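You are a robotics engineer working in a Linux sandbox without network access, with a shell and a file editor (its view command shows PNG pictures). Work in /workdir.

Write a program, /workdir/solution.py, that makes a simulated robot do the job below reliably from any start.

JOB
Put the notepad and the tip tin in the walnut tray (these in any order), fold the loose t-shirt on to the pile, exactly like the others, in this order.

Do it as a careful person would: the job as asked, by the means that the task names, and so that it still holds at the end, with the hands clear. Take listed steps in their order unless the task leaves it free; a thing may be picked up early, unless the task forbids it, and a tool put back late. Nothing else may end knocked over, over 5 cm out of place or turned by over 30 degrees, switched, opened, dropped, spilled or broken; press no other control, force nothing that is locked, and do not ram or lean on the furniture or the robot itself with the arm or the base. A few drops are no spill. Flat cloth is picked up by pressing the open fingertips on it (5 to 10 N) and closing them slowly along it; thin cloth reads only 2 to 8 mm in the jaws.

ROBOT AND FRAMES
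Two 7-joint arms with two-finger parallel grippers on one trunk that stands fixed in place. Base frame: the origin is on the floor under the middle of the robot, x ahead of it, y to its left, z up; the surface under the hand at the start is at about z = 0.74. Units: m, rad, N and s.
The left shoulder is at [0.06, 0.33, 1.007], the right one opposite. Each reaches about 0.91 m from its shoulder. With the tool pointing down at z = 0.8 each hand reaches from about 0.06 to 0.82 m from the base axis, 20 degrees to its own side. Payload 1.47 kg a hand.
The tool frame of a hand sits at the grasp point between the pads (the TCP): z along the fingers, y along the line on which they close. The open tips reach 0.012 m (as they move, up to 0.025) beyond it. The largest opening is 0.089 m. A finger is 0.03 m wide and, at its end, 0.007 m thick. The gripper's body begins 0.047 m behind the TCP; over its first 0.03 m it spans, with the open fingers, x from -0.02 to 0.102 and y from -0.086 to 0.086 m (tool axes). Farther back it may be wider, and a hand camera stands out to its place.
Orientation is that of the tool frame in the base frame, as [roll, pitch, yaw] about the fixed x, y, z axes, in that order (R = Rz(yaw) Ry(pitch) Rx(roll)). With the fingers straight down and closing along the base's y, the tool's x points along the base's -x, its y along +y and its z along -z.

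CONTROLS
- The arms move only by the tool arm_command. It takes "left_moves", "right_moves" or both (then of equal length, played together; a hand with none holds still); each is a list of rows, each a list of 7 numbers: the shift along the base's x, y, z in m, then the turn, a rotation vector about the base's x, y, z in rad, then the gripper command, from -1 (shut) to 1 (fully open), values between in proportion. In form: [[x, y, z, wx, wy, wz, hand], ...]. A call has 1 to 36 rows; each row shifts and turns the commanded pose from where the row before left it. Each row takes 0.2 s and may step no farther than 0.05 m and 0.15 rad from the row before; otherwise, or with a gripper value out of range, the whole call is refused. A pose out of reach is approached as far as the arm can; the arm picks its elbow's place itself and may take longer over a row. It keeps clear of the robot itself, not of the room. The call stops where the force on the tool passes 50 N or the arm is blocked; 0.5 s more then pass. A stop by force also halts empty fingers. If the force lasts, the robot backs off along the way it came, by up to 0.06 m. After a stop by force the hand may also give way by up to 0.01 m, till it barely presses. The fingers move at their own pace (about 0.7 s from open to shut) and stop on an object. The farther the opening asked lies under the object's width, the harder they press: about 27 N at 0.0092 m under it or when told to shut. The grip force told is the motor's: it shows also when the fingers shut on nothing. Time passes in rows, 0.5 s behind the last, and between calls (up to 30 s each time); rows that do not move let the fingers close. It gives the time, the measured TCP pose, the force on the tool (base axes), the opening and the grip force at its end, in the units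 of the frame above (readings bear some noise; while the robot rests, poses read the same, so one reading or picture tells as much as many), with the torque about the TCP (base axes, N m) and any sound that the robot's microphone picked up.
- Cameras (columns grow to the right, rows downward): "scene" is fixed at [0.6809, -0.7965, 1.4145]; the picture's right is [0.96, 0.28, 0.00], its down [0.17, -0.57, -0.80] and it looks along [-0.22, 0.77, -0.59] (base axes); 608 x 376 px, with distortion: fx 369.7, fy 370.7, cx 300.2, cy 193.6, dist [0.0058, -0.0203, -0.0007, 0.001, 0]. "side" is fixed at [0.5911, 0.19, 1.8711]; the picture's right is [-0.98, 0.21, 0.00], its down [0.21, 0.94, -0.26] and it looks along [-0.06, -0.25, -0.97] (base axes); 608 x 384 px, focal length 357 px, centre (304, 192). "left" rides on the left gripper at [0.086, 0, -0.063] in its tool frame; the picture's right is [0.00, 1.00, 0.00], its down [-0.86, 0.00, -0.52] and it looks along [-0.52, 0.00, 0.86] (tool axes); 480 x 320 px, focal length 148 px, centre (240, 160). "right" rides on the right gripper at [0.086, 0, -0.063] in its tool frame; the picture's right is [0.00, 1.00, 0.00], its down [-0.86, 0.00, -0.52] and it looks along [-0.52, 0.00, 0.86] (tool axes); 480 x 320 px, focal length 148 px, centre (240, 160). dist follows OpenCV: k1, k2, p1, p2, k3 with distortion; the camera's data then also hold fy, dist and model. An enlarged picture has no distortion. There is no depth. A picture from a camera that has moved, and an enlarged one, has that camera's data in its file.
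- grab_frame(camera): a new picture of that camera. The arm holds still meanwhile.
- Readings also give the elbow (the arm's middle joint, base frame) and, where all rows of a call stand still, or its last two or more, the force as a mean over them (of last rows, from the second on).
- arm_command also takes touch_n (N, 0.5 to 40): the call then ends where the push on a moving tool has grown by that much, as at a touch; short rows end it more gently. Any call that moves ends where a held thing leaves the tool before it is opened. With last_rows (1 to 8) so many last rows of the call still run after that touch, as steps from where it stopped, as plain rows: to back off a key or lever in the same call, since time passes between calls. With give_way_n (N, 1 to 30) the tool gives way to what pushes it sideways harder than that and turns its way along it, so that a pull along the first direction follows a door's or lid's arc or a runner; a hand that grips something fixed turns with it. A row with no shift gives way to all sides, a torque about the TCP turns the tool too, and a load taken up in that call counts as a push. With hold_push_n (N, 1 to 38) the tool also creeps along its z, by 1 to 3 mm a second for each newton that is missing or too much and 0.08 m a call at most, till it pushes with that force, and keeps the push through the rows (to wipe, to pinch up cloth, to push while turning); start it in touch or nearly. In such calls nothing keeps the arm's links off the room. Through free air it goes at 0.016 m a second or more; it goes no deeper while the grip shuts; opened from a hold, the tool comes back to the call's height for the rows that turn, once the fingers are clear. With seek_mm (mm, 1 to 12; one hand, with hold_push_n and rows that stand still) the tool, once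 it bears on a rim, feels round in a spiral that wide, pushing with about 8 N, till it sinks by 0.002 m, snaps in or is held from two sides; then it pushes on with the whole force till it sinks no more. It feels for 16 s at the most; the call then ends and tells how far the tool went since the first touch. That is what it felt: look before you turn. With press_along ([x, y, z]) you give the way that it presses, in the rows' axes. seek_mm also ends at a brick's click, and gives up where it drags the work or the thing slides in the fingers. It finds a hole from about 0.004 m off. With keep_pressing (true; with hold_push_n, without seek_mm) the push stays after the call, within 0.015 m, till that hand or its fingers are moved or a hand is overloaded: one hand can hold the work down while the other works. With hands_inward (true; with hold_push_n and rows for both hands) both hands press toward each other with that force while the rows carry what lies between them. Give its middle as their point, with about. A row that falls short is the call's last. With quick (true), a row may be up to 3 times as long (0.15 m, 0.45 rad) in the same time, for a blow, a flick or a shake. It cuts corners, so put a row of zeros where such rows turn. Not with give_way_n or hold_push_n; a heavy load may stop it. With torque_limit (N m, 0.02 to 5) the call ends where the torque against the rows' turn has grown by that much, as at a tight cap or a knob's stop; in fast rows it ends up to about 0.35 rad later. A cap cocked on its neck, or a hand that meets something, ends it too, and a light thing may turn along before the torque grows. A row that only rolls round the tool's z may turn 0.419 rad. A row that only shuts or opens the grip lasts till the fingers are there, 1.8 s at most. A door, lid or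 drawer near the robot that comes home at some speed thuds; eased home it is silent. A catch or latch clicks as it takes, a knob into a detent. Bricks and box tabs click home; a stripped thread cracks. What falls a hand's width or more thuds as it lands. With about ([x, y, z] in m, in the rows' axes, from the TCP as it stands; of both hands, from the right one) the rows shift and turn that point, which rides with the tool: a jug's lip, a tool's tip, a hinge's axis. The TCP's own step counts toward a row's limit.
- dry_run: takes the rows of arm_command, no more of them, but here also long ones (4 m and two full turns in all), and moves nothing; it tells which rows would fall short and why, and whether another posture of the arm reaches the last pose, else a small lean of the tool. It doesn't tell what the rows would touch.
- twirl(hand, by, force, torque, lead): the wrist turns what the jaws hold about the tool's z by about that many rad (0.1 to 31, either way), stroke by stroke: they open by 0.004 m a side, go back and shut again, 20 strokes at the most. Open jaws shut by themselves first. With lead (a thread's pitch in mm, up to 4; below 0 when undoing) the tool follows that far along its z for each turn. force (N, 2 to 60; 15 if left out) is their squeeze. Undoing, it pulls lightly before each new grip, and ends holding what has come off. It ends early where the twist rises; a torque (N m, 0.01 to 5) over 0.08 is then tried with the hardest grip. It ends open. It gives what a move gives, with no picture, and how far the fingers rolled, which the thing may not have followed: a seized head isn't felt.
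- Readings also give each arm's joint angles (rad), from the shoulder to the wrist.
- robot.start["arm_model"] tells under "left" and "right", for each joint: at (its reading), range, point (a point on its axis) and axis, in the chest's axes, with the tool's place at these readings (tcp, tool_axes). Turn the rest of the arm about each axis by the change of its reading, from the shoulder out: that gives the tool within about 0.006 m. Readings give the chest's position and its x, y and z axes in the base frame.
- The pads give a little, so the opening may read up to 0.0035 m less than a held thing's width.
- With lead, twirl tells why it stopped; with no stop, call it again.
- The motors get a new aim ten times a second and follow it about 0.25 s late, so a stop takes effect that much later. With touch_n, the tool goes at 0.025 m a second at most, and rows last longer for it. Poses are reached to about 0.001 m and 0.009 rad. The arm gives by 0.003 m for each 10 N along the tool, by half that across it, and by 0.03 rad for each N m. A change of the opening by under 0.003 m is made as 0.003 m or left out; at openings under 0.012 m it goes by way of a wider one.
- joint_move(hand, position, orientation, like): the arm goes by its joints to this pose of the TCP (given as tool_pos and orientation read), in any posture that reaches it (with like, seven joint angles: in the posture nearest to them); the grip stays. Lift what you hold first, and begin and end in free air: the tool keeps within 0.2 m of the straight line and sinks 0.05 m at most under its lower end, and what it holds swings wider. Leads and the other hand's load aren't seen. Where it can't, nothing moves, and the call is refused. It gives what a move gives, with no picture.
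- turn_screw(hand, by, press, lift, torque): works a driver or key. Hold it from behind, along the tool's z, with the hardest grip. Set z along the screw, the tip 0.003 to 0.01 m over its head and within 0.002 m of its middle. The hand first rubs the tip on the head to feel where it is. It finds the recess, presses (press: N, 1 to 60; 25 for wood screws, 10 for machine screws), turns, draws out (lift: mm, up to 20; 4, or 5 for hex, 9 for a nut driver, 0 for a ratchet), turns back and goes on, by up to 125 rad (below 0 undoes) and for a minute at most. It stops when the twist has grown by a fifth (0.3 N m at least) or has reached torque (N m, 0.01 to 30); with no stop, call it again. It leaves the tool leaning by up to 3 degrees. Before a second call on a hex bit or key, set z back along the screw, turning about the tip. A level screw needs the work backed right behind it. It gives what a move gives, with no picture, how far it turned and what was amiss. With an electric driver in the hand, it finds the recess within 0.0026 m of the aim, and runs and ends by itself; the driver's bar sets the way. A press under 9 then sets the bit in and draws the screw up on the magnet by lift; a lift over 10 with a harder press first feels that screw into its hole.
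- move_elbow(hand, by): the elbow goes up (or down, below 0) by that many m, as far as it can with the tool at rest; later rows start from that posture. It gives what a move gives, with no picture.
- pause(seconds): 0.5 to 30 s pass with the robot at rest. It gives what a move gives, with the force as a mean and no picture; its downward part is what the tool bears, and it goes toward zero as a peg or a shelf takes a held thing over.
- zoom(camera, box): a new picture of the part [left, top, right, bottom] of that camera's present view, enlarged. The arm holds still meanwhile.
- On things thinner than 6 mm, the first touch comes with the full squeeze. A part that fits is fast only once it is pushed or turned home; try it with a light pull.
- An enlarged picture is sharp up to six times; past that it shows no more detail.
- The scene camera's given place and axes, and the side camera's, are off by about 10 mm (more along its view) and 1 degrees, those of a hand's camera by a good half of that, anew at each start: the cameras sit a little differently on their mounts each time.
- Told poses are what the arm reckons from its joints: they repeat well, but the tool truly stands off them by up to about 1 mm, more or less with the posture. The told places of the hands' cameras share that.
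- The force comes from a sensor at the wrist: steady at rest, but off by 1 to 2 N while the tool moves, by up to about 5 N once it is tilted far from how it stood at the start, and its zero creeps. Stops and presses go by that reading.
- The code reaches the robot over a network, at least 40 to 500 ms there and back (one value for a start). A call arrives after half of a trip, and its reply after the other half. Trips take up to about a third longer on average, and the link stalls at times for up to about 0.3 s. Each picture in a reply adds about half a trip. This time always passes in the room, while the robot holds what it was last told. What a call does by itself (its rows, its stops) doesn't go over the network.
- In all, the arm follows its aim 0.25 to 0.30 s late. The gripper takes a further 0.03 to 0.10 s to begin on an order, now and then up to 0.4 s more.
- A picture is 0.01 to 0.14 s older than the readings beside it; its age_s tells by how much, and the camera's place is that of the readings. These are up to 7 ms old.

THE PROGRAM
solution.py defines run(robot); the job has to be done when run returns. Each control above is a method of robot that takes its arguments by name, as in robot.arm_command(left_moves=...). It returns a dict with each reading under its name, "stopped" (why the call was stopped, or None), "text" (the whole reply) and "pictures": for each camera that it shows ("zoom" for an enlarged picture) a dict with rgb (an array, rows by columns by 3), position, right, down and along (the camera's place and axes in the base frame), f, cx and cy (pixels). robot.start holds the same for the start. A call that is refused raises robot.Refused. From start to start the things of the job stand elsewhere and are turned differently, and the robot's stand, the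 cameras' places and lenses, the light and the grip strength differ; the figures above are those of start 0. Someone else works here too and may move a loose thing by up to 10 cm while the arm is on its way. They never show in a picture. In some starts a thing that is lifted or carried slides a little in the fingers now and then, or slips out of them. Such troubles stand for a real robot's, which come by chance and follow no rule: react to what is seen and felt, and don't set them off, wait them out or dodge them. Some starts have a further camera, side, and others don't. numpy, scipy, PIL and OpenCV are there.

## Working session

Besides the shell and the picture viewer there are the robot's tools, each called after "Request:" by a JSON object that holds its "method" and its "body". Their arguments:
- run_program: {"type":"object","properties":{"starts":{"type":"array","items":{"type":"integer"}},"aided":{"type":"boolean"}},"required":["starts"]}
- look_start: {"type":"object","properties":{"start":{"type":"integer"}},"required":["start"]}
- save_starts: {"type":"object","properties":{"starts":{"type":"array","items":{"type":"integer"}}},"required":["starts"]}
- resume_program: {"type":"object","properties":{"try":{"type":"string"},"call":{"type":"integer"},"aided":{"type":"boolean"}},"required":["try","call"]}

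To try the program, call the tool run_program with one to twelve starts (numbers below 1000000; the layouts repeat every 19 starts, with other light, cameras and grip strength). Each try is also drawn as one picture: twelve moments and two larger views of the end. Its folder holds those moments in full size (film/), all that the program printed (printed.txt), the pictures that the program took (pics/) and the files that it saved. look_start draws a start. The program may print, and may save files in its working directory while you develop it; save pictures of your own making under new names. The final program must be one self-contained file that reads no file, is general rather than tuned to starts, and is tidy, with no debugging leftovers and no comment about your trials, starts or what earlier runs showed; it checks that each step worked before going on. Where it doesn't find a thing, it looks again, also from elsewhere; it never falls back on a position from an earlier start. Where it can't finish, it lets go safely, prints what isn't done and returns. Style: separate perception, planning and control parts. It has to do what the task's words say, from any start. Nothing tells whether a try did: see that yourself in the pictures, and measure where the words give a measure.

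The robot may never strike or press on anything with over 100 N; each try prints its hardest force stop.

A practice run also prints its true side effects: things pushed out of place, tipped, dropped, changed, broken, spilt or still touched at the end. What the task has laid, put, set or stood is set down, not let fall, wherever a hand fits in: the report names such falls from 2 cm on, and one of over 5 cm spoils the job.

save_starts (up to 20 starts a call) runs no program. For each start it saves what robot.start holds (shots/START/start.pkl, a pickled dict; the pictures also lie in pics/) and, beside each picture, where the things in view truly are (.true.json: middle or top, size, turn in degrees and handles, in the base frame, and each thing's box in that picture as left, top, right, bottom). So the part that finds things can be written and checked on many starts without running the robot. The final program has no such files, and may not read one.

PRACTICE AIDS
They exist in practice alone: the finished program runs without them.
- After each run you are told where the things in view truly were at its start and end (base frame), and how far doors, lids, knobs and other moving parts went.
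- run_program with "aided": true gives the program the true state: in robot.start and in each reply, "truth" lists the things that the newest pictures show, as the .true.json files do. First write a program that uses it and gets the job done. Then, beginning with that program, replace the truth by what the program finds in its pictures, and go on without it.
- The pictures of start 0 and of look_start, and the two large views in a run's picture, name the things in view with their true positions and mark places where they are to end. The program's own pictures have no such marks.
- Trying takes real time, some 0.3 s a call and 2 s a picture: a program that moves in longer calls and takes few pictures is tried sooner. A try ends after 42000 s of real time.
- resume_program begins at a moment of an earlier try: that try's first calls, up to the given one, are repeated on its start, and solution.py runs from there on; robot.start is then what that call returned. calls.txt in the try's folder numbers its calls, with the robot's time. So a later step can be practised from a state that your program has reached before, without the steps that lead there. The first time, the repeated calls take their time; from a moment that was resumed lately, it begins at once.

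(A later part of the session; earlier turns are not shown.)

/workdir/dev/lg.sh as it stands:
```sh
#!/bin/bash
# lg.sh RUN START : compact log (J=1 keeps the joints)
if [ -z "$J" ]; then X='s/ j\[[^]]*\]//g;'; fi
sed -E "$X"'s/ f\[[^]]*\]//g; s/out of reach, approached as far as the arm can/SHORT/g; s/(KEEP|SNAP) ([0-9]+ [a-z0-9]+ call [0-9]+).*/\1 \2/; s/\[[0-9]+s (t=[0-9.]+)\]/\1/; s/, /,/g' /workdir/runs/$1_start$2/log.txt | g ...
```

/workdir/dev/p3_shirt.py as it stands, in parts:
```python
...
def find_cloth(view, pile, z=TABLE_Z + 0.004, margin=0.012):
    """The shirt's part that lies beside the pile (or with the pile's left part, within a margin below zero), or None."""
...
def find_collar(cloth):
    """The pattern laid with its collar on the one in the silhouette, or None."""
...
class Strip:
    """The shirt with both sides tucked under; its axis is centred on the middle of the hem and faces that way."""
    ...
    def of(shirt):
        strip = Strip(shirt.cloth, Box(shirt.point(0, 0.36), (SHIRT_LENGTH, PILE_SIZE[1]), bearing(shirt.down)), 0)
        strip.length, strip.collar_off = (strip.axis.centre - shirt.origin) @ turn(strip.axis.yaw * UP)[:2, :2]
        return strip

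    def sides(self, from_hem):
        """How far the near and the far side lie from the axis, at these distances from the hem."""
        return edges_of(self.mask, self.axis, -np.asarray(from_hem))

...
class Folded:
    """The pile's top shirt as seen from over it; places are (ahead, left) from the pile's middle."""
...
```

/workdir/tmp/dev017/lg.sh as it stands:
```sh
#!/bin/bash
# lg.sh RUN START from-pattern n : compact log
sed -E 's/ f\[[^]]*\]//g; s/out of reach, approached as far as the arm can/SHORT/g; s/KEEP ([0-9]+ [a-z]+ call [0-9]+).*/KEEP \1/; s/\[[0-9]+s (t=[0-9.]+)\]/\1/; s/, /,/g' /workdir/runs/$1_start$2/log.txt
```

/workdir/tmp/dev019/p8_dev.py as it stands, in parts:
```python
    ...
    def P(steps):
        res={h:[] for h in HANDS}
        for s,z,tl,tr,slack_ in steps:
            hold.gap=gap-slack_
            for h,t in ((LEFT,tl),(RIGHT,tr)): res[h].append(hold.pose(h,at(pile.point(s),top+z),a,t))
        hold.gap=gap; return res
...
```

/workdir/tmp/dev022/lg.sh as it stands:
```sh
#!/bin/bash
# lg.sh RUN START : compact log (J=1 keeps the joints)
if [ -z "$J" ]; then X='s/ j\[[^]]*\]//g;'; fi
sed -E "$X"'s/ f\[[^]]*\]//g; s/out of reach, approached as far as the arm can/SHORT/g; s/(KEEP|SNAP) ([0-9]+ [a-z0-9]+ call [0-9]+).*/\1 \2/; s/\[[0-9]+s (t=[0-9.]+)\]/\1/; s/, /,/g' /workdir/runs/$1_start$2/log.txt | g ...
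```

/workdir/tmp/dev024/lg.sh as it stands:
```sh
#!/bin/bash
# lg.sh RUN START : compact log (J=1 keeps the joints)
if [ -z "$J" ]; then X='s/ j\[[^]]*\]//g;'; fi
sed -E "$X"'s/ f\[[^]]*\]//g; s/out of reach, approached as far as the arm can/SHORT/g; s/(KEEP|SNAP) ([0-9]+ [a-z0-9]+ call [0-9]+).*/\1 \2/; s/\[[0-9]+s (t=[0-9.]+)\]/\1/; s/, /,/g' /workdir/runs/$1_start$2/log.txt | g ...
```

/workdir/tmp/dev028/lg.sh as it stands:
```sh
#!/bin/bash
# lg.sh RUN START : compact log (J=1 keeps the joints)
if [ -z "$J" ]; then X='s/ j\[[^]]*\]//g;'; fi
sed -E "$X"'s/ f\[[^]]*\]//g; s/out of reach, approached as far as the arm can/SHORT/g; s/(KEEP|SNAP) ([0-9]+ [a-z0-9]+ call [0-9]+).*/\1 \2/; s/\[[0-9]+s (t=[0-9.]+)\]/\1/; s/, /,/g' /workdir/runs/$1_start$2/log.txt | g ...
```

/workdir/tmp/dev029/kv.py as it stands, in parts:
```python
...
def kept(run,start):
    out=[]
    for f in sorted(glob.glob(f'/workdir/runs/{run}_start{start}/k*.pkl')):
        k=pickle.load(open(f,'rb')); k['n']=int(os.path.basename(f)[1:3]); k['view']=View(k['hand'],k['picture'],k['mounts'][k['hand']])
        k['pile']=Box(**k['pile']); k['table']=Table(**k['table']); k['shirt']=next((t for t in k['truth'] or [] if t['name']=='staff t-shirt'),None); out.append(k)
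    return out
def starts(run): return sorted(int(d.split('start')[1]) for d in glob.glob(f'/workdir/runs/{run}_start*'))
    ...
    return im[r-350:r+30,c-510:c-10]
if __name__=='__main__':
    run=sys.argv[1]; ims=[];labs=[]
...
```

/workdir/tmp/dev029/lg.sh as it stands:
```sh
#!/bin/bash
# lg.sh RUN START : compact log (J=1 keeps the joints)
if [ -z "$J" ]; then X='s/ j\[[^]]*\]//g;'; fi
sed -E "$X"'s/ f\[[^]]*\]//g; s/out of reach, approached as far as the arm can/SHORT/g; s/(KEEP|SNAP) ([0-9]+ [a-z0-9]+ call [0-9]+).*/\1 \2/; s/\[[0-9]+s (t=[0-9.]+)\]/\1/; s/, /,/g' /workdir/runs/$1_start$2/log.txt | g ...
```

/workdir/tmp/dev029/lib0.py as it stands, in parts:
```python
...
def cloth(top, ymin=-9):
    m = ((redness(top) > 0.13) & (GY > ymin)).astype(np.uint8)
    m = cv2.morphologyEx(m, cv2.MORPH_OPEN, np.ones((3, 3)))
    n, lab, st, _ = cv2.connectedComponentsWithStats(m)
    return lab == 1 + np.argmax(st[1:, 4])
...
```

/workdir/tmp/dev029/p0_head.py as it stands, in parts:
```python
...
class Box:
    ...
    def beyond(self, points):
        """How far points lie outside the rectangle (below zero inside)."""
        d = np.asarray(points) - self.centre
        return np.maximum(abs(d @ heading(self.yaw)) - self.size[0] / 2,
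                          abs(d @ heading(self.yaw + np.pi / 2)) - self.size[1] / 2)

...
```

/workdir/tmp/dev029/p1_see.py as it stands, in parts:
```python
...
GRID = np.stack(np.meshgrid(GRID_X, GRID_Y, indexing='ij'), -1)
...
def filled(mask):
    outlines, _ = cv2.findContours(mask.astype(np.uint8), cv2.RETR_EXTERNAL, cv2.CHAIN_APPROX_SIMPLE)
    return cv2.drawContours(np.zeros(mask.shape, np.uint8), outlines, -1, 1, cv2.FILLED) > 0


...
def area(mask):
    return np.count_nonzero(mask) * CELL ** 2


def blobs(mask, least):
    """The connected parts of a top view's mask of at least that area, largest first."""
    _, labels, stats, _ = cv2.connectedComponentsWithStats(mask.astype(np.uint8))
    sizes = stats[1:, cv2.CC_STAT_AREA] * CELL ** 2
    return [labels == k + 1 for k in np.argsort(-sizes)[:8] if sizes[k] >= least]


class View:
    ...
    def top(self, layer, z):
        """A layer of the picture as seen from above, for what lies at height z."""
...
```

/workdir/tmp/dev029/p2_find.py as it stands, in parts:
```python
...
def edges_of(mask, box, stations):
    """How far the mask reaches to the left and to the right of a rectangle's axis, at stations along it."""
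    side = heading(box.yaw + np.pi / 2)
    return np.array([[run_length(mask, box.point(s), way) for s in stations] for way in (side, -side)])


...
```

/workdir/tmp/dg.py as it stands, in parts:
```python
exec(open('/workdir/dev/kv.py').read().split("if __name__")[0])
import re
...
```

View /workdir/tmp/b.png

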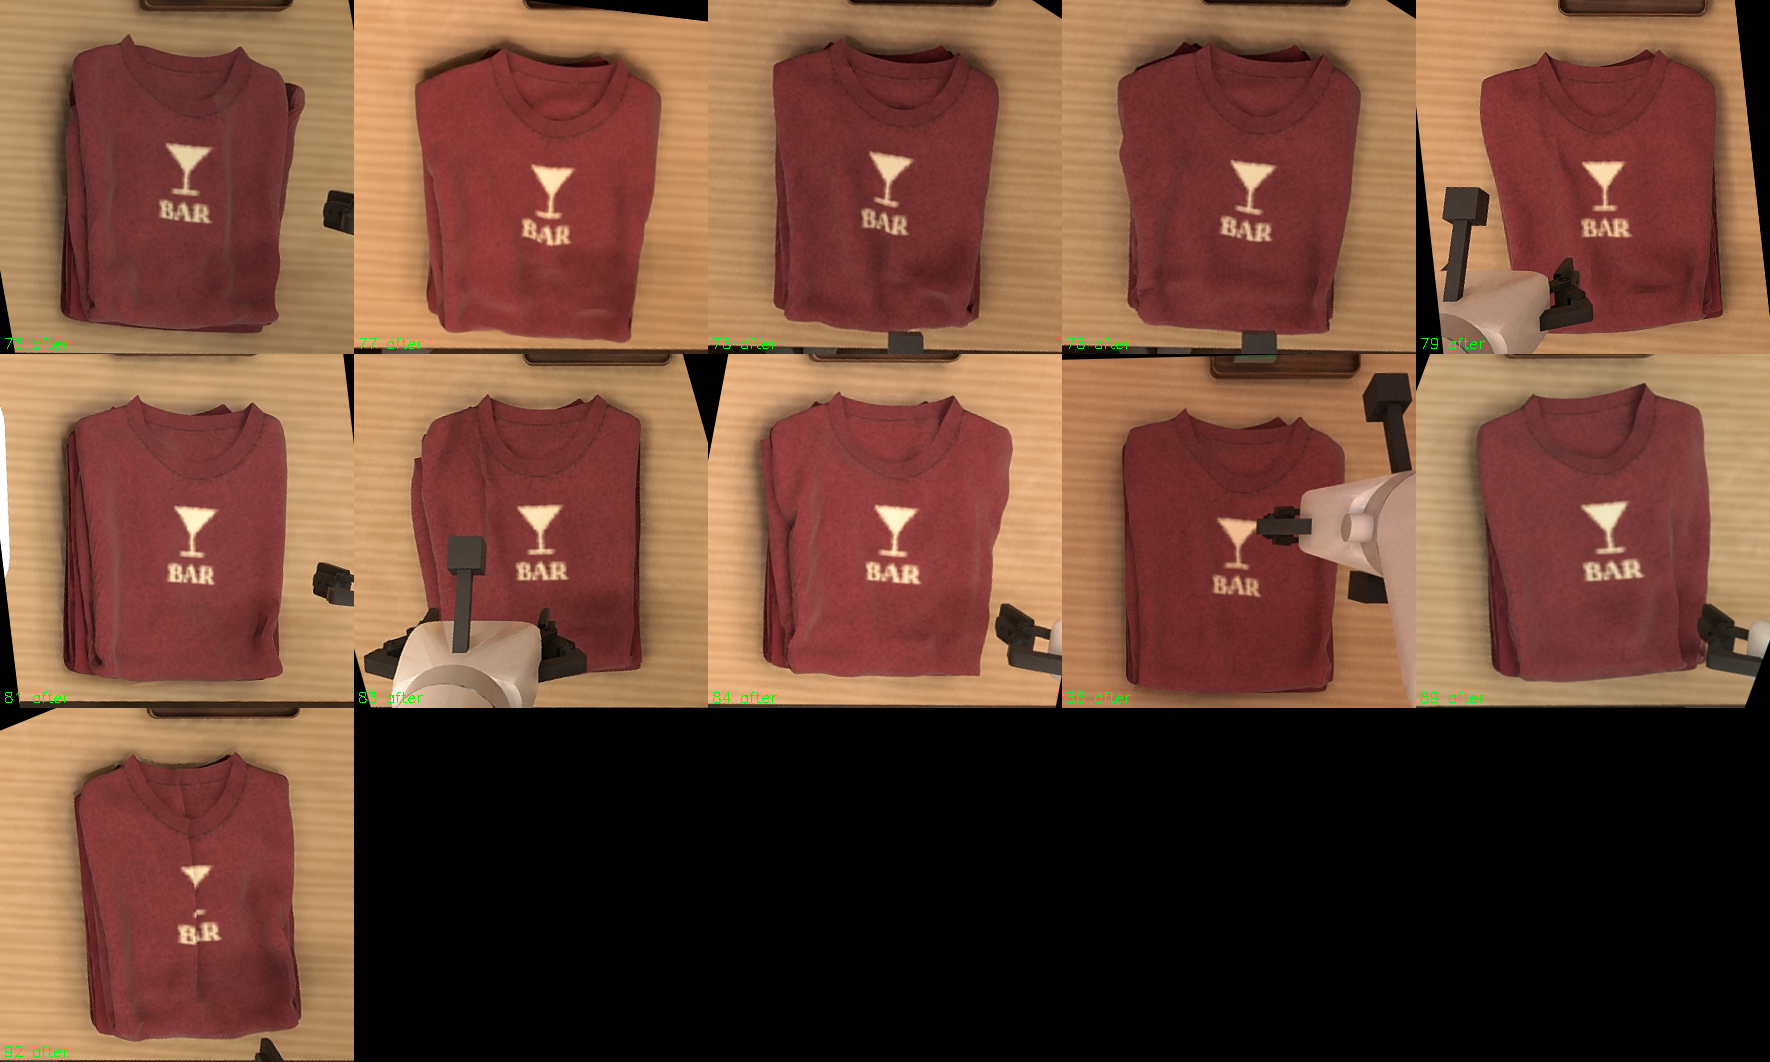

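View /workdir/tmp/a.png

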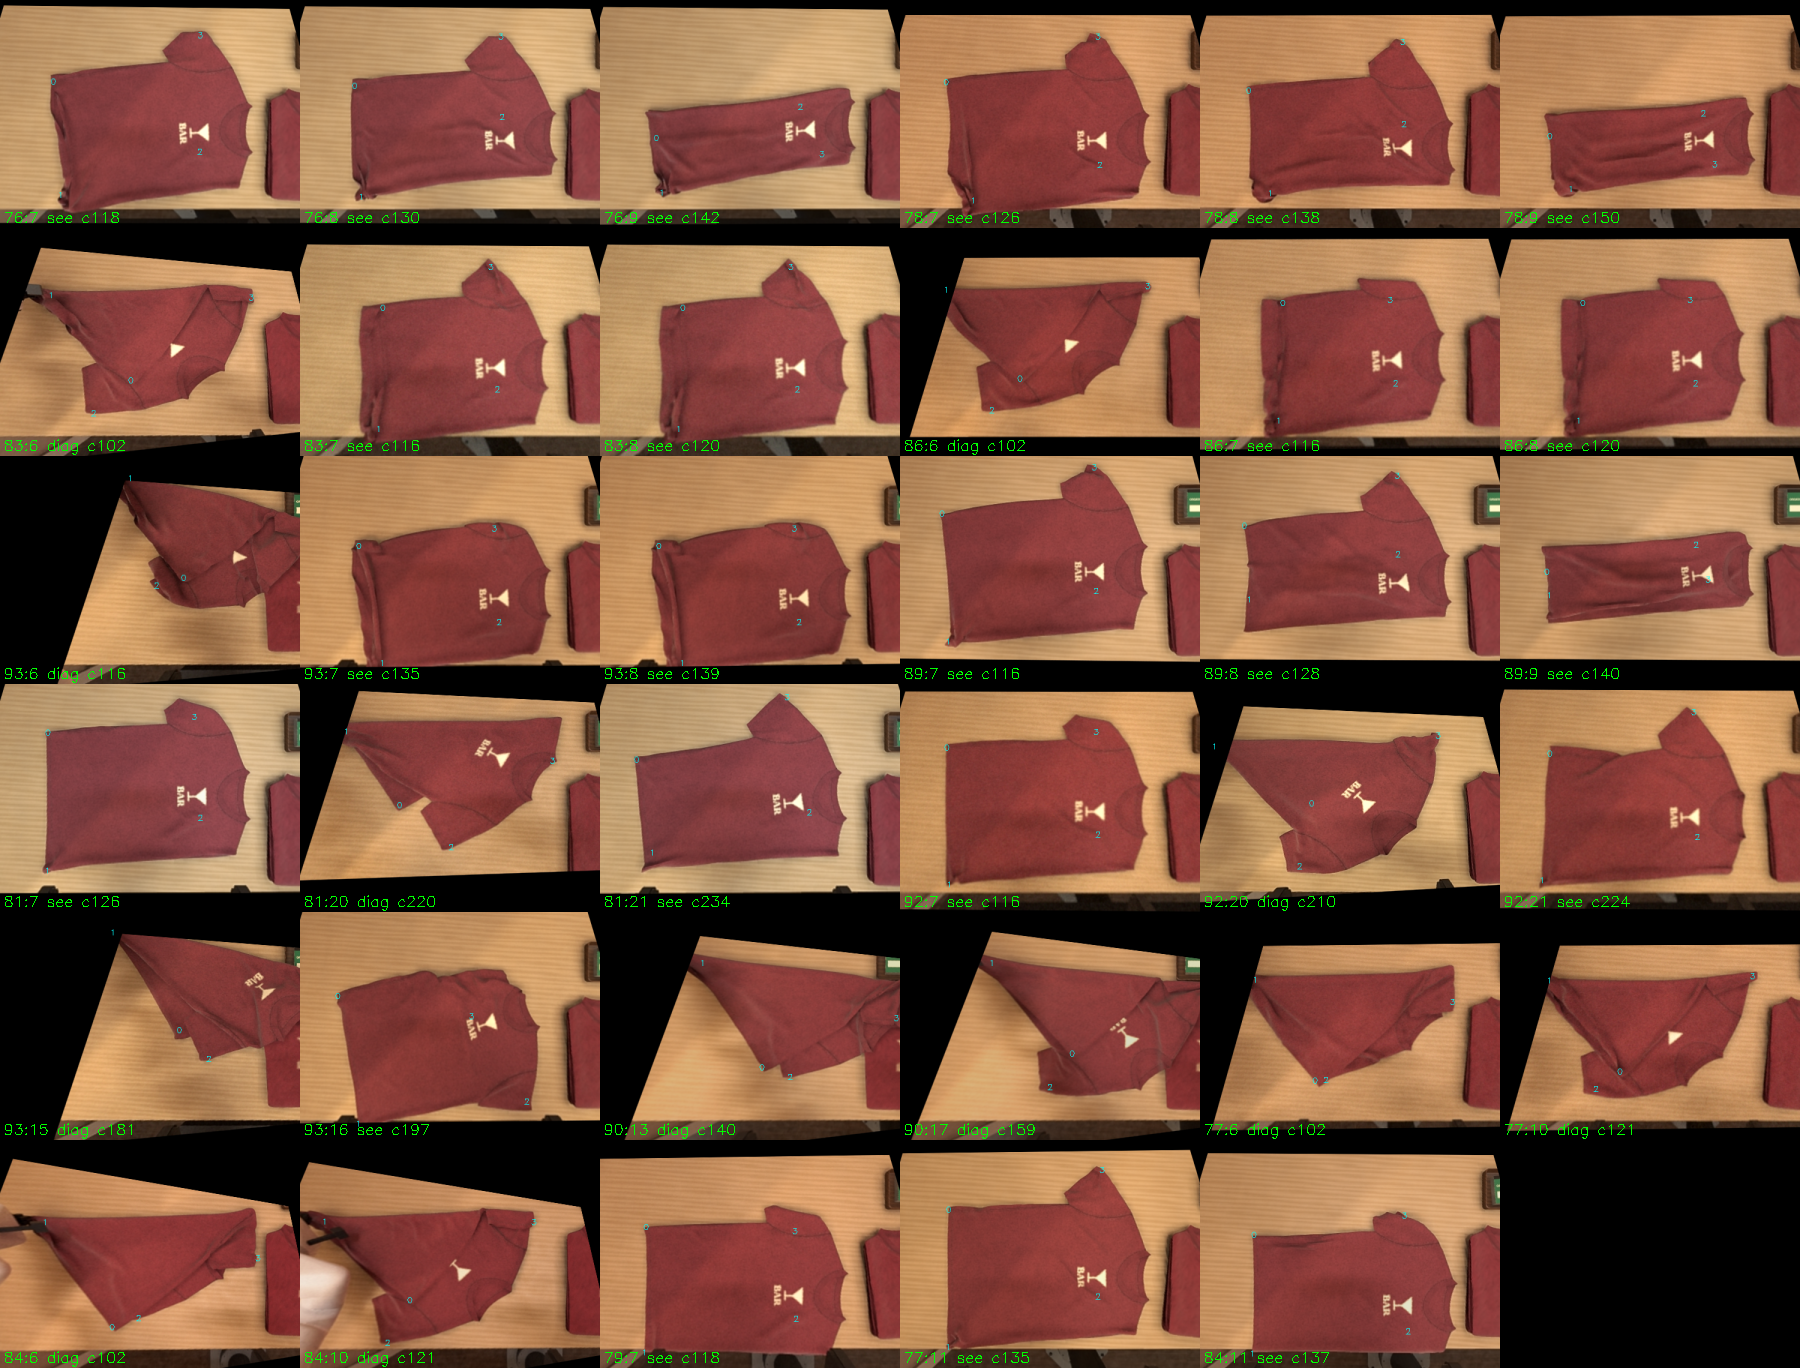

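```bash
cd /workdir; cat > tmp/sb.py <<'E'
"""strip vs final shape"""
exec(open('/workdir/dev/kv.py').read().split("if __name__")[0])
def trace(*a): pass
np.set_printoptions(precision=0,suppress=True,linewidth=200,floatmode='fixed',sign=' ')
S=[];F=[]
for run in sys.argv[1:]:
  for s in starts(run):
    last=None
    for k in kept(run,s):
        if k['tag']=='see':
            c=find_cloth(k['view'],k['pile'],margin=0.005); sh=c and find_collar(c)
            if sh and area(c.mask)<0.21: last=(sh,Strip.of(sh))
        if k['tag']=='after' and last:
            sh,st=last; P=k['pile']; d=np.array([0.07,0.14,0.25,0.34,0.5,0.64])
            near,far=st.sides(st.length-d)
            m=blobs((k['view'].top(k['view'].cloth(),0.795)>0.5)&(P.beyond(GRID)<0.1),0.0)[0]; m=filled(m)
            l,r=edges_of(m,P,0.178-d[:4]); f=Folded(k['view'],P,0.795)
            a=np.r_[far,near,st.collar_off]*1e3; b=np.r_[l,r,f.peaks.ravel(),f.logo]*1e3; S.append(a);F.append(b)
            print(run,s,str(k['n']).ljust(2),'far',a[:6],'near',a[6:12],'off',a[12:],'| L',b[:4],'R',b[4:8],'pk',b[8:12],'logo',b[12:],'%.2f'%f.turned)
print(np.mean(S,0),np.mean(F,0)); print(np.std(S,0),np.std(F,0))
E
python3 tmp/sb.py 022; python3 tmp/sb.py 029
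```

```text
022 21 8  far [ 150.  148.  140.  142.  145.  149.] near [ 148.  146.  142.  141.  143.  149.] off [ 5.] | L [ 135.  137.  146.  149.] R [ 144.  158.  159.  150.] pk [159.  71. 161. -63.] logo [-44. -15.] -0.14
022 21 18 far [ 152.  147.  139.  141.  142.  148.] near [ 144.  141.  139.  141.  143.  144.] off [ 12.] | L [ 147.  149.  150.  145.] R [ 146.  162.  151.  142.] pk [163.  47. 162. -65.] logo [-22.  -1.] -0.08
022 22 8  far [ 145.  142.  136.  138.  138.  145.] near [ 144.  141.  137.  137.  139.  146.] off [ 5.] | L [ 140.  148.  144.  142.] R [ 136.  149.  142.  142.] pk [158.  71. 161. -64.] logo [-36.  11.] -0.04
022 24 18 far [ 140.  140.  134.  135.  138.  135.] near [ 140.  137.  136.  135.  137.  142.] off [ 4.] | L [ 166.  166.  144.  134.] R [ 143.  141.  135.  133.] pk [159.  69. 162. -63.] logo [-42.  17.] 0.16
022 26 8  far [ 154.  149.  142.  138.  142.  141.] near [ 153.  150.  143.  141.  141.  146.] off [-0.] | L [ 155.  156.  147.  144.] R [ 152.  141.  148.  144.] pk [175.  64. 173. -74.] logo [-22.  -7.] -0.02
022 26 19 far [ 146.  147.  142.  142.  143.  145.] near [ 152.  147.  142.  142.  142.  146.] off [ 4.] | L [ 145.  148.  147.  146.] R [ 156.  163.  150.  140.] pk [170.  57. 169. -60.] logo [-25.   4.] -0.02
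022 27 15 far [ 148.  146.  138.  141.  143.  143.] near [ 145.  141.  141.  142.  143.  142.] off [ 7.] | L [ 152.  149.  138.  141.] R [ 145.  154.  147.  138.] pk [166.  51. 160. -61.] logo [-29.  -3.] -0.11
022 29 8  far [ 152.  149.  144.  142.  147.  150.] near [ 146.  147.  142.  145.  145.  146.] off [ 9.] | L [ 160.  156.  147.  151.] R [ 145.  159.  162.  150.] pk [164.  52. 161. -62.] logo [-35.  -2.] -0.11
022 29 18 far [ 147.  141.  129.  128.  131.  136.] near [ 128.  132.  130.  133.  130.  131.] off [ 12.] | L [ 152.  162.  147.  143.] R [ 153.  149.  142.  144.] pk [165.  82. 168. -56.] logo [-28.   1.] 0.05
022 32 8  far [ 145.  138.  127.  127.  132.  141.] near [ 130.  128.  128.  129.  133.  134.] off [ 5.] | L [ 155.  152.  138.  130.] R [ 142.  142.  137.  130.] pk [173.  68. 164. -82.] logo [-17.  -3.] -0.01
022 33 9  far [ 148.  144.  137.  138.  142.  142.] near [ 142.  138.  135.  140.  138.  146.] off [ 12.] | L [ 157.  153.  144.  144.] R [ 150.  152.  151.  143.] pk [176.  76. 168. -68.] logo [-11.   4.] -0.03
022 35 8  far [ 150.  147.  142.  144.  145.  148.] near [ 149.  145.  143.  144.  145.  152.] off [ 3.] | L [ 139.  142.  147.  149.] R [ 140.  152.  158.  154.] pk [168.  43. 160. -62.] logo [-27. -11.] -0.13
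022 35 18 far [ 141.  139.  133.  134.  136.  139.] near [ 142.  140.  134.  133.  135.  140.] off [ 2.] | L [ 165.  162.  145.  137.] R [ 147.  144.  136.  132.] pk [173.  79. 171. -61.] logo [-20.   7.] 0.01
[ 148.  144.  137.  138.  140.  143.  143.  141.  138.  139.  140.  143.    6.] [151. 152. 145. 143. 146. 151. 148. 142. 167.  64. 165. -65. -27.   0.]
[ 4.  4.  5.  5.  5.  5.  7.  6.  5.  5.  5.  6.  4.] [  9.   8.   3.   6.   5.   7.   9.   7.   6.  12.   4.   6.   9.   8.]
029 76 11 far [ 124.  122.  121.  123.  136.  142.] near [ 130.  126.  121.  123.  128.  136.] off [-6.] | L [ 149.  148.  137.  128.] R [ 154.  141.  128.  130.] pk [185.  69. 176. -73.] logo [-5.  1.] -0.05
029 77 15 far [ 123.  119.  120.  124.  130.  138.] near [ 124.  122.  119.  120.  130.  137.] off [-3.] | L [ 170.  157.  140.  127.] R [ 146.  142.  130.  126.] pk [177.  63. 169. -88.] logo [-15.  -9.] -0.01
029 78 11 far [ 127.  124.  121.  123.  131.  131.] near [ 129.  124.  119.  121.  129.  146.] off [-6.] | L [ 147.  136.  126.  127.] R [ 142.  137.  131.  128.] pk [173.  60. 162. -89.] logo [-12.  -6.] -0.03
029 78 25 far [ 118.  120.  120.  122.  130.  141.] near [ 123.  120.  120.  121.  129.  135.] off [-13.] | L [ 157.  154.  130.  127.] R [ 148.  145.  137.  128.] pk [ 171.   46.  162. -103.] logo [-24. -17.] -0.05
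029 79 11 far [ 129.  125.  122.  124.  130.  135.] near [ 125.  120.  123.  126.  130.  131.] off [-3.] | L [ 149.  141.  131.  127.] R [ 146.  144.  136.  128.] pk [175.  59. 163. -86.] logo [-19.  -3.] -0.06
029 81 11 far [ 123.  121.  120.  123.  131.  134.] near [ 125.  119.  120.  123.  129.  136.] off [-6.] | L [ 136.  133.  126.  125.] R [ 137.  134.  129.  130.] pk [179.  56. 166. -96.] logo [-19.  -6.] -0.09
029 83 20 far [ 130.  125.  122.  123.  132.  137.] near [ 124.  122.  122.  125.  130.  137.] off [-5.] | L [ 137.  151.  139.  127.] R [ 142.  134.  130.  127.] pk [177.  50. 168. -92.] logo [-15. -12.] -0.02
029 84 15 far [ 119.  122.  122.  124.  128.  130.] near [ 133.  123.  120.  123.  128.  133.] off [-2.] | L [ 149.  145.  133.  126.] R [ 166.  160.  142.  131.] pk [175.  56. 172. -90.] logo [-20. -11.] -0.02
029 86 20 far [ 130.  127.  126.  129.  131.  132.] near [ 132.  128.  126.  127.  133.  132.] off [-0.] | L [ 139.  140.  137.  128.] R [ 146.  143.  130.  127.] pk [171.  59. 160. -65.] logo [-25.  -2.] -0.06
029 89 11 far [ 127.  125.  120.  120.  122.  130.] near [ 123.  123.  121.  120.  124.  124.] off [-7.] | L [ 151.  146.  129.  127.] R [ 141.  142.  132.  126.] pk [177.  73. 182. -70.] logo [-15.  -6.] 0.06
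029 92 11 far [ 127.  126.  125.  128.  129.  137.] near [ 131.  126.  124.  126.  131.  131.] off [-1.] | L [ 140.  135.  125.  127.] R [ 134.  131.  125.  126.] pk [175.  61. 167. -69.] logo [-20.   2.] -0.04
[125. 123. 122. 124. 130. 135. 127. 123. 121. 123. 129. 134.  -5.] [148. 144. 132. 127. 146. 141. 132. 128. 176.  59. 168. -84. -17.  -6.]
[ 4.  2.  2.  2.  3.  4.  4.  3.  2.  2.  2.  5.  4.] [  9.   8.   5.   1.   8.   7.   5.   2.   4.   7.   6.  12.   5.   5.]
```

```bash
cd /workdir; dev/lg.sh 029 90 | sed -n '/KEEP 2/,$p' | cut -c1-210 | grep -v "dry ok\|TOP" | head -110; grep -h "shirt \[" runs/029_start{81,92,93}/log.txt | cut -c1-220
```

```text
    KEEP 2 see call 76
77 t=113.7  | [0.479,0.65,1.137] w0.0888 | [0.48,-0.36,1.15] w0.0888
80 t=116.7  | [0.506,0.713,0.82] w0.0455 | [0.48,-0.36,1.15] w0.0888
81 t=120.3  | [0.505,0.712,0.768] w0.0455 | [0.48,-0.36,1.15] w0.0888
82 t=128.1  | [0.506,0.714,0.768] w0.0089 | [0.48,-0.36,1.15] w0.0888
83 t=129.6  | [0.505,0.712,0.781] w0.0037 | [0.48,-0.36,1.15] w0.0888
    tip [0.508 0.902] Stance(xy=([0.506,0.712]),yaw=1.1426,lean=0.0) inward -1.9989
    TRY -1 1.5707
84 t=134.3  | [0.476,0.11,1.57] w0.0037 | [0.48,-0.36,1.15] w0.0888
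86 t=136.9  | [0.476,0.11,1.57] w0.0037 | [0.48,-0.36,1.15] w0.0888
88 t=142.2  | [0.477,0.769,1.131] w0.0033 | [0.48,-0.36,1.15] w0.0888
89 t=143.9  | [0.477,0.769,1.131] w0.0033 | [0.447,0.132,1.11] w0.0888
    KEEP 5 line call 90
    MISHAP the cloth is out of reach
91 t=148.1  | [0.496,0.553,0.841] w0.0037 | [0.448,0.131,1.108] w0.0888
92 t=150.5  | [0.495,0.553,0.941] w0.0596 | [0.448,0.131,1.108] w0.0888
93 t=152.0  | [0.495,0.553,0.992] w0.0884 | [0.448,0.131,1.158] w0.0888
94 t=155.6  | [0.508,0.531,1.257] w0.0884 | [0.448,0.131,1.158] w0.0888
95 t=158.3  | [0.508,0.532,1.257] w0.0884 | [0.48,-0.36,1.15] w0.0888
    KEEP 6 see call 96
97 t=160.8  | [0.48,0.352,1.139] w0.0884 | [0.48,-0.359,1.15] w0.0888
100 t=163.2  | [0.672,0.325,0.818] w0.0448 | [0.481,-0.359,1.15] w0.0888
101 t=166.7  | [0.672,0.325,0.77] w0.0448 | [0.48,-0.358,1.15] w0.0888
102 t=169.8  | [0.675,0.326,0.768] w0.0052 | [0.48,-0.359,1.15] w0.0888
103 t=170.8  | [0.672,0.325,0.78] w0.0052 | [0.481,-0.358,1.15] w0.0888
    tip [0.528 0.213] Stance(xy=([0.673,0.325]),yaw=-0.4968,lean=0.0) inward 2.6446
104 t=176.0  | [0.476,0.111,1.571] w0.0052 | [0.48,-0.362,1.15] w0.0888
106 t=178.5  | [0.476,0.111,1.571] w0.0052 | [0.48,-0.362,1.15] w0.0888
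108 t=183.0  | [0.475,0.771,1.132] w0.0048 | [0.48,-0.362,1.15] w0.0888
109 t=185.9  | [0.477,0.77,0.821] w0.0048 | [0.48,-0.362,1.15] w0.0888
110 t=188.3  | [0.476,0.77,0.92] w0.0599 | [0.48,-0.362,1.15] w0.0888
111 t=189.8  | [0.476,0.77,0.971] w0.0888 | [0.479,-0.361,1.2] w0.0888
112 t=192.8  | [0.508,0.531,1.258] w0.0888 | [0.479,-0.361,1.2] w0.0888
113 t=194.0  | [0.508,0.532,1.258] w0.0888 | [0.48,-0.36,1.15] w0.0888
    KEEP 9 see call 114
115 t=196.4  | [0.479,0.353,1.138] w0.0888 | [0.48,-0.359,1.15] w0.0888
118 t=199.0  | [0.483,0.283,0.819] w0.0448 | [0.48,-0.36,1.15] w0.0888
119 t=202.5  | [0.484,0.283,0.768] w0.0448 | [0.48,-0.36,1.15] w0.0888
120 t=205.5  | [0.485,0.283,0.768] w0.0033 | [0.48,-0.36,1.15] w0.0888
121 t=206.5  | [0.483,0.282,0.784] w0.0033 | [0.48,-0.36,1.15] w0.0888
    tip [0.48  0.261] Stance(xy=([0.484,0.284]),yaw=-1.4386,lean=0.0) inward 1.7029
    TRY -1 1.5707
122 t=211.2  | [0.477,0.111,1.57] w0.0030 | [0.48,-0.36,1.149] w0.0888
124 t=213.8  | [0.477,0.111,1.57] w0.0030 | [0.48,-0.36,1.149] w0.0888
126 t=219.2  | [0.475,0.769,1.132] w0.0030 | [0.48,-0.36,1.149] w0.0888
127 t=221.8  | [0.475,0.769,1.131] w0.0030 | [0.45,0.129,1.11] w0.0888
    KEEP 12 line call 128
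130 t=224.5  | [0.475,0.769,1.131] w0.0030 | [0.427,0.208,0.817] w0.0548
131 t=228.1  | [0.475,0.769,1.131] w0.0030 | [0.426,0.21,0.767] w0.0548
132 t=231.9  | [0.475,0.769,1.131] w0.0030 | [0.429,0.212,0.767] w0.0044
133 t=233.0  | [0.475,0.769,1.131] w0.0030 | [0.427,0.21,0.78] w0.0044
134 t=236.3  | [0.306,0.669,1.25] w0.0030 | [0.307,-0.01,1.251] w0.0044
135 t=239.3 touch | [0.306,0.715,1.25] w0.0030 | [0.307,-0.056,1.25] w0.0044
    diagonal 0.7558 -0.0405 0.6959 0.7959
137 t=243.1  | [0.796,0.709,0.836] w0.0030 | [0.695,-0.04,0.835] w0.0044
138 t=246.3  | [0.796,0.708,0.833] w0.0030 | [0.693,-0.043,0.932] w0.0596
139 t=248.8  | [0.796,0.708,0.833] w0.0030 | [0.484,0.136,1.159] w0.0884
    KEEP 13 diag call 140
    TRY -1 1.5707
141 t=256.0  | [0.476,0.112,1.569] w0.0030 | [0.48,-0.36,1.151] w0.0884
143 t=258.6  | [0.476,0.112,1.569] w0.0030 | [0.48,-0.36,1.151] w0.0884
145 t=263.0  | [0.475,0.77,1.132] w0.0030 | [0.479,-0.36,1.151] w0.0884
146 t=264.9  | [0.475,0.771,1.129] w0.0030 | [0.447,0.133,1.108] w0.0884
    KEEP 16 line call 147
149 t=268.3  | [0.476,0.77,1.129] w0.0030 | [0.414,0.185,0.82] w0.0544
150 t=272.0  | [0.476,0.77,1.129] w0.0030 | [0.412,0.186,0.766] w0.0544
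151 t=275.9  | [0.476,0.77,1.129] w0.0030 | [0.414,0.187,0.767] w0.0041
152 t=277.1  | [0.476,0.77,1.129] w0.0030 | [0.412,0.186,0.78] w0.0041
153 t=280.2  | [0.306,0.67,1.251] w0.0030 | [0.306,-0.01,1.249] w0.0041
154 t=283.9 touch | [0.307,0.732,1.251] w0.0030 | [0.307,-0.072,1.248] w0.0041
    diagonal 0.7896 -0.0405 0.6959 0.7959
156 t=287.7  | [0.796,0.742,0.836] w0.0030 | [0.696,-0.039,0.836] w0.0041
157 t=290.8  | [0.795,0.743,0.833] w0.0030 | [0.693,-0.042,0.933] w0.0599
158 t=293.4  | [0.795,0.743,0.833] w0.0030 | [0.484,0.137,1.16] w0.0888
    KEEP 17 diag call 159
    on diagonal 1.0 0.0841 0.7258 -0.0430 0.0253 0.1840
    shoulder Stance(xy=([0.388,0.362]),yaw=0.5400,lean=0.2931)
    dry right hand would fall short: row 3,4,5 (row 3: the arm would meet the other arm; short by 0.119 m and 0.192 rad; no clear posture reaches the last pose from here; it do
    dry right hand would fall short: row 2,3,4 (row 2: the arm would meet the other arm; short by 0.006 m and 0.017 rad; another posture of the arm reaches the last pose)
163 t=296.0  | [0.795,0.743,0.834] w0.0030 | [0.386,0.363,0.826] w0.0396
164 t=299.7  | [0.795,0.743,0.833] w0.0030 | [0.388,0.361,0.771] w0.0396
165 t=302.6  | [0.795,0.743,0.833] w0.0030 | [0.392,0.366,0.77] w0.0033
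166 t=303.8  | [0.795,0.743,0.833] w0.0030 | [0.391,0.365,0.783] w0.0033
167 t=308.1  | [0.527,0.776,1.35] w0.0030 | [0.526,0.263,1.3] w0.0030
168 t=311.2 touch | [0.526,0.822,1.355] w0.0030 | [0.525,0.217,1.294] w0.0030
    side 0.5955
    dry left hand would fall short: row 4,6 (row 4: the arm is stretched; short by 0.021 m and 0.14 rad; another posture of the arm reaches the last pose)right hand would fall 
    dry left hand would fall short: row 4,6 (row 4: the arm is stretched; short by 0.013 m and 0.105 rad; another posture of the arm reaches the last pose)right hand would fall
172 t=317.6  | [0.211,0.857,0.782] w0.0022 | [0.257,0.261,0.784] w0.0030
173 t=319.9  | [0.212,0.857,0.882] w0.0396 | [0.251,0.247,0.882] w0.0400
174 t=321.4  | [0.211,0.858,0.932] w0.0888 | [0.252,0.247,0.932] w0.0888
175 t=324.0  | [0.509,0.532,1.258] w0.0888 | [0.252,0.247,0.932] w0.0888
176 t=326.1  | [0.509,0.532,1.258] w0.0888 | [0.48,-0.361,1.15] w0.0888
    KEEP 18 see call 177
    shirt [0.439 0.19 ] [[-1.    -0.037] [-0.047  0.981]] logo 1.1411 flat True collar 0.98 far shoulder 1.00 far side 1.00 hem 1.00
179 t=329.7  | [0.28,0.835,0.821] w0.0396 | [0.308,0.241,0.82] w0.0403
180 t=333.3  | [0.28,0.835,0.768] w0.0396 | [0.307,0.24,0.77] w0.0403
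181 t=341.1  | [0.282,0.837,0.767] w0.0089 | [0.308,0.243,0.767] w0.0037
182 t=342.2 stopped in row 1 (left hand): the held thing left the tool; the commanded pose is now the measured one | [0.28,0.835,0.781] w0.0000 | [0.307,0.24,0.78] w0.0037
    MISHAP a move ended early (stopped in row 1 (left hand): the held thing left the tool; the commanded pose is now the measured one)
183 t=344.6  | [0.28,0.834,0.881] w0.0603 | [0.307,0.24,0.78] w0.0037
184 t=346.8  | [0.359,0.329,1.3] w0.0603 | [0.307,0.24,0.78] w0.0037
185 t=349.3  | [0.36,0.33,1.301] w0.0603 | [0.307,0.237,0.88] w0.0596
186 t=351.0  | [0.36,0.33,1.3] w0.0603 | [0.618,-0.015,1.172] w0.0888
188 t=353.1  | [0.36,0.33,1.301] w0.0603 | [0.569,0.012,1.178] w0.0888
    tip tin Box(centre=([ 0.81 ,-0.042]),size=(0.052,0.048),yaw=1.5707) 0.74 Box(centre=([0.81,0.01]),size=(0.124,0.196),yaw=0.0)
190 t=354.7  | [0.36,0.33,1.3] w0.0603 | [0.619,-0.016,1.173] w0.0888
192 t=356.0  | [0.36,0.33,1.3] w0.0603 | [0.569,0.012,1.177] w0.0888
    notepad Box(centre=([0.808,0.05 ]),size=(0.08,0.056),yaw=0.0) 0.74 Box(centre=([0.809,0.009]),size=(0.126,0.198),yaw=0.0)
194 t=357.3  | [0.361,0.33,1.3] w0.0603 | [0.567,0.013,1.178] w0.0888
    shirt [ 0.503 -0.073] [[-1.002 -0.001] [-0.046  0.992]] logo 0.9858 flat True collar 1.00 far shoulder 1.00 far side 1.00 hem 1.00
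    shirt [ 0.471 -0.079] [[-0.998 -0.012] [-0.054  1.005]] logo 1.0058 flat True collar 1.00 far shoulder 1.00 far side 1.00 hem 0.80
    shirt [ 0.496 -0.055] [[-0.989 -0.095] [-0.173  0.99 ]] logo 0.9941 flat False collar 1.00 far shoulder 1.00 far side 1.00 hem 1.00
    shirt [ 0.505 -0.09 ] [[-0.998 -0.004] [-0.034  0.986]] logo 1.1517 flat True collar 1.00 far shoulder 1.00 far side 1.00 hem 1.00
    shirt [ 0.475 -0.096] [[-0.996  0.008] [-0.039  0.997]] logo 1.16 flat True collar 1.00 far shoulder 1.00 far side 1.00 hem 1.00
    shirt [0.436 0.215] [[-0.989 -0.145] [-0.14   0.946]] logo 1.0388 flat False collar 0.55 far shoulder 1.00 far side 0.90 hem 1.00
```

```bash
cd /workdir; dev/lg.sh 029 93 | sed -n '/KEEP 6/,$p' | cut -c1-230 | grep -v "dry ok\|TOP" | head -90; grep -h "near fold" runs/029_start*/log.txt | tr -d '\n'; C=3 python3 dev/kv.py 029 x 90:5,6,18 93:14,15,16
```

```text
    KEEP 6 diag call 116
    on diagonal 1.0 0.1241 0.3588 0.0566 0.0219 0.1588
    shoulder Stance(xy=([0.39 ,0.379]),yaw=0.4531,lean=0.4183)
    dry right hand would fall short: row 2,3,4,5 (row 2: the arm would meet the other arm; short by 0.068 m and 0.087 rad; another posture of the arm reaches the last pose)
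    dry right hand would fall short: row 2,3,4,5 (row 2: the arm would meet the other arm; short by 0.068 m and 0.122 rad; another posture of the arm reaches the last pose)
    dry right hand would fall short: row 3,4,5 (row 3: the arm would meet the other arm; short by 0.021 m and 0.052 rad; another posture of the arm reaches the last pose)
121 t=168.4  | [0.799,0.645,0.833] w0.0036 | [0.388,0.381,0.824] w0.0403
122 t=171.9  | [0.799,0.645,0.833] w0.0036 | [0.391,0.378,0.77] w0.0403
123 t=176.4  | [0.799,0.645,0.833] w0.0036 | [0.399,0.388,0.769] w0.0031
124 t=177.5  | [0.799,0.645,0.833] w0.0036 | [0.397,0.387,0.781] w0.0031
125 t=180.5  | [0.498,0.734,1.352] w0.0036 | [0.5,0.293,1.3] w0.0028
126 t=184.1 touch | [0.501,0.773,1.355] w0.0036 | [0.5,0.254,1.295] w0.0028
    side 0.5097
    dry right hand would fall short: row 4,7,8,9,10,11 (row 4: the arm is stretched; short by 0.064 m and 0.244 rad; another posture of the arm reaches the last pose)
    dry right hand would fall short: row 4,7,8,9,10,11 (row 4: the arm is stretched; short by 0.039 m and 0.14 rad; another posture of the arm reaches the last pose)
130 t=190.6  | [0.183,0.804,0.783] w0.0036 | [0.232,0.292,0.782] w0.0028
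131 t=193.1  | [0.183,0.804,0.882] w0.0395 | [0.222,0.263,0.872] w0.0400
132 t=195.2  | [0.183,0.804,0.932] w0.0888 | [0.223,0.264,0.923] w0.0888
133 t=198.3  | [0.483,0.563,1.258] w0.0888 | [0.223,0.264,0.923] w0.0888
134 t=201.4  | [0.482,0.564,1.257] w0.0888 | [0.48,-0.359,1.15] w0.0888
    KEEP 7 see call 135
    shirt [0.436 0.215] [[-0.989 -0.145] [-0.14   0.946]] logo 1.0388 flat False collar 0.55 far shoulder 1.00 far side 0.90 hem 1.00
    MISHAP it does not lie flat
136 t=203.4  | [0.482,0.564,1.307] w0.0888 | [0.48,-0.36,1.2] w0.0888
137 t=204.8  | [0.482,0.563,1.257] w0.0888 | [0.48,-0.36,1.2] w0.0888
138 t=205.8  | [0.483,0.563,1.257] w0.0888 | [0.481,-0.36,1.15] w0.0888
    KEEP 8 see call 139
    take up -1 [0.42  0.225] [-0.049  0.999] 1.0341
141 t=208.9  | [0.606,0.312,0.82] w0.0395 | [0.48,-0.36,1.15] w0.0888
142 t=212.4  | [0.606,0.309,0.769] w0.0395 | [0.48,-0.36,1.15] w0.0888
143 t=220.1  | [0.608,0.309,0.766] w0.0067 | [0.48,-0.36,1.15] w0.0888
144 t=221.6  | [0.605,0.309,0.782] w0.0036 | [0.48,-0.36,1.149] w0.0888
145 t=226.8  | [0.45,0.111,1.571] w0.0031 | [0.48,-0.36,1.15] w0.0888
147 t=229.3  | [0.45,0.111,1.571] w0.0031 | [0.48,-0.36,1.15] w0.0888
149 t=233.7  | [0.449,0.771,1.13] w0.0031 | [0.48,-0.36,1.15] w0.0888
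150 t=236.5  | [0.45,0.769,0.823] w0.0031 | [0.48,-0.36,1.15] w0.0888
151 t=238.8  | [0.45,0.768,0.922] w0.0599 | [0.48,-0.36,1.15] w0.0888
152 t=240.4  | [0.451,0.769,0.971] w0.0888 | [0.48,-0.36,1.201] w0.0888
153 t=242.7  | [0.482,0.563,1.257] w0.0888 | [0.48,-0.36,1.201] w0.0888
154 t=243.8  | [0.483,0.564,1.257] w0.0888 | [0.48,-0.36,1.15] w0.0888
    KEEP 11 see call 155
156 t=245.2  | [0.452,0.384,1.137] w0.0888 | [0.48,-0.359,1.15] w0.0888
159 t=247.2  | [0.503,0.229,0.821] w0.0451 | [0.48,-0.36,1.15] w0.0888
160 t=250.7  | [0.501,0.234,0.768] w0.0451 | [0.48,-0.36,1.15] w0.0888
161 t=253.6  | [0.503,0.233,0.766] w0.0039 | [0.48,-0.36,1.15] w0.0888
162 t=254.5  | [0.501,0.234,0.781] w0.0039 | [0.48,-0.36,1.15] w0.0888
    tip [0.506 0.213] Stance(xy=([0.502,0.232]),yaw=-1.1319,lean=0.0) inward 2.0095
    TRY 1 1.5707
163 t=258.9  | [0.451,0.11,1.57] w0.0039 | [0.48,-0.36,1.15] w0.0888
165 t=261.3  | [0.45,0.11,1.571] w0.0039 | [0.48,-0.36,1.15] w0.0888
167 t=266.4  | [0.451,0.77,1.13] w0.0036 | [0.48,-0.36,1.15] w0.0888
168 t=268.0  | [0.451,0.769,1.13] w0.0036 | [0.422,0.131,1.109] w0.0888
    KEEP 14 line call 169
171 t=271.2  | [0.451,0.769,1.13] w0.0036 | [0.352,0.214,0.819] w0.0549
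172 t=274.7  | [0.451,0.769,1.13] w0.0036 | [0.352,0.214,0.766] w0.0552
173 t=278.4  | [0.451,0.769,1.13] w0.0036 | [0.355,0.216,0.768] w0.0045
174 t=279.4  | [0.451,0.769,1.13] w0.0036 | [0.352,0.214,0.782] w0.0045
175 t=282.6  | [0.28,0.652,1.249] w0.0036 | [0.281,-0.029,1.25] w0.0045
176 t=285.5 touch | [0.28,0.696,1.249] w0.0036 | [0.28,-0.074,1.251] w0.0045
    diagonal 0.7546 -0.06 0.57 0.7999
178 t=289.3  | [0.8,0.66,0.837] w0.0036 | [0.57,-0.059,0.834] w0.0045
179 t=291.6  | [0.799,0.658,0.832] w0.0036 | [0.57,-0.06,0.932] w0.0596
180 t=293.4  | [0.8,0.658,0.833] w0.0036 | [0.402,0.132,1.159] w0.0888
    KEEP 15 diag call 181
    on diagonal 1.0 0.1189 0.3317 0.2732 -0.0623 0.1515
    shoulder Stance(xy=([0.415,0.341]),yaw=0.6738,lean=0.2121)
183 t=295.5  | [0.799,0.659,0.833] w0.0036 | [0.417,0.343,0.827] w0.0403
184 t=298.4  | [0.8,0.658,0.832] w0.0036 | [0.416,0.34,0.769] w0.0403
185 t=301.4  | [0.799,0.658,0.833] w0.0036 | [0.418,0.341,0.769] w0.0036
186 t=303.1  | [0.8,0.658,0.832] w0.0036 | [0.415,0.34,0.782] w0.0036
187 t=306.1  | [0.5,0.755,1.35] w0.0036 | [0.5,0.294,1.3] w0.0036
188 t=309.5 touch | [0.5,0.81,1.355] w0.0036 | [0.5,0.24,1.294] w0.0036
    side 0.5605
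    dry right hand would fall short: row 4,7,8,9,10,11 (row 4: the arm is stretched; short by 0.064 m and 0.244 rad; another posture of the arm reaches the last pose)
    dry right hand would fall short: row 4,7,8,9,10,11 (row 4: the arm is stretched; short by 0.04 m and 0.157 rad; another posture of the arm reaches the last pose)
192 t=316.1  | [0.184,0.854,0.783] w0.0031 | [0.232,0.293,0.783] w0.0031
193 t=319.1  | [0.183,0.854,0.883] w0.0392 | [0.222,0.264,0.873] w0.0403
194 t=321.0  | [0.184,0.853,0.933] w0.0888 | [0.222,0.264,0.923] w0.0888
195 t=324.0  | [0.482,0.564,1.258] w0.0888 | [0.222,0.264,0.923] w0.0888
196 t=326.6  | [0.482,0.564,1.257] w0.0888 | [0.479,-0.36,1.15] w0.0888
    KEEP 16 see call 197
    MISHAP it does not lie flat
198 t=328.4  | [0.482,0.564,1.258] w0.0888 | [0.548,0.032,1.177] w0.0888
200 t=330.3  | [0.482,0.564,1.257] w0.0888 | [0.48,0.041,1.176] w0.0888
    tip tin Box(centre=([ 0.715,-0.042]),size=(0.052,0.05),yaw=1.5707) 0.74 Box(centre=([0.71,0.01]),size=(0.1279,0.1959),yaw=0.0)
202 t=331.5  | [0.482,0.564,1.258] w0.0888 | [0.546,0.031,1.177] w0.0888
204 t=332.7  | [0.482,0.564,1.258] w0.0888 | [0.478,0.042,1.177] w0.0888
    notepad Box(centre=([0.703,0.05 ]),size=(0.082,0.056),yaw=0.0) 0.74 Box(centre=([0.71,0.01]),size=(0.1279,0.1959),yaw=0.0)
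206 t=335.5  | [0.36,0.33,1.3] w0.0888 | [0.479,0.042,1.176] w0.0888
207 t=338.2  | [0.36,0.33,1.3] w0.0888 | [0.36,-0.33,1.3] w0.0888
    near fold [0.127 0.149]    near fold [0.131 0.119]    near fold [0.126 0.14 ]    near fold [0.125 0.122]    near fold [0.128 0.125]    near fold [0.129 0.129]    near fold [0.131 0.12 ]    near fold [0.134 0.101]    near fold [0.128 0.119]    near fold [0.123 0.118]    near fold [0.132 0.127]
```

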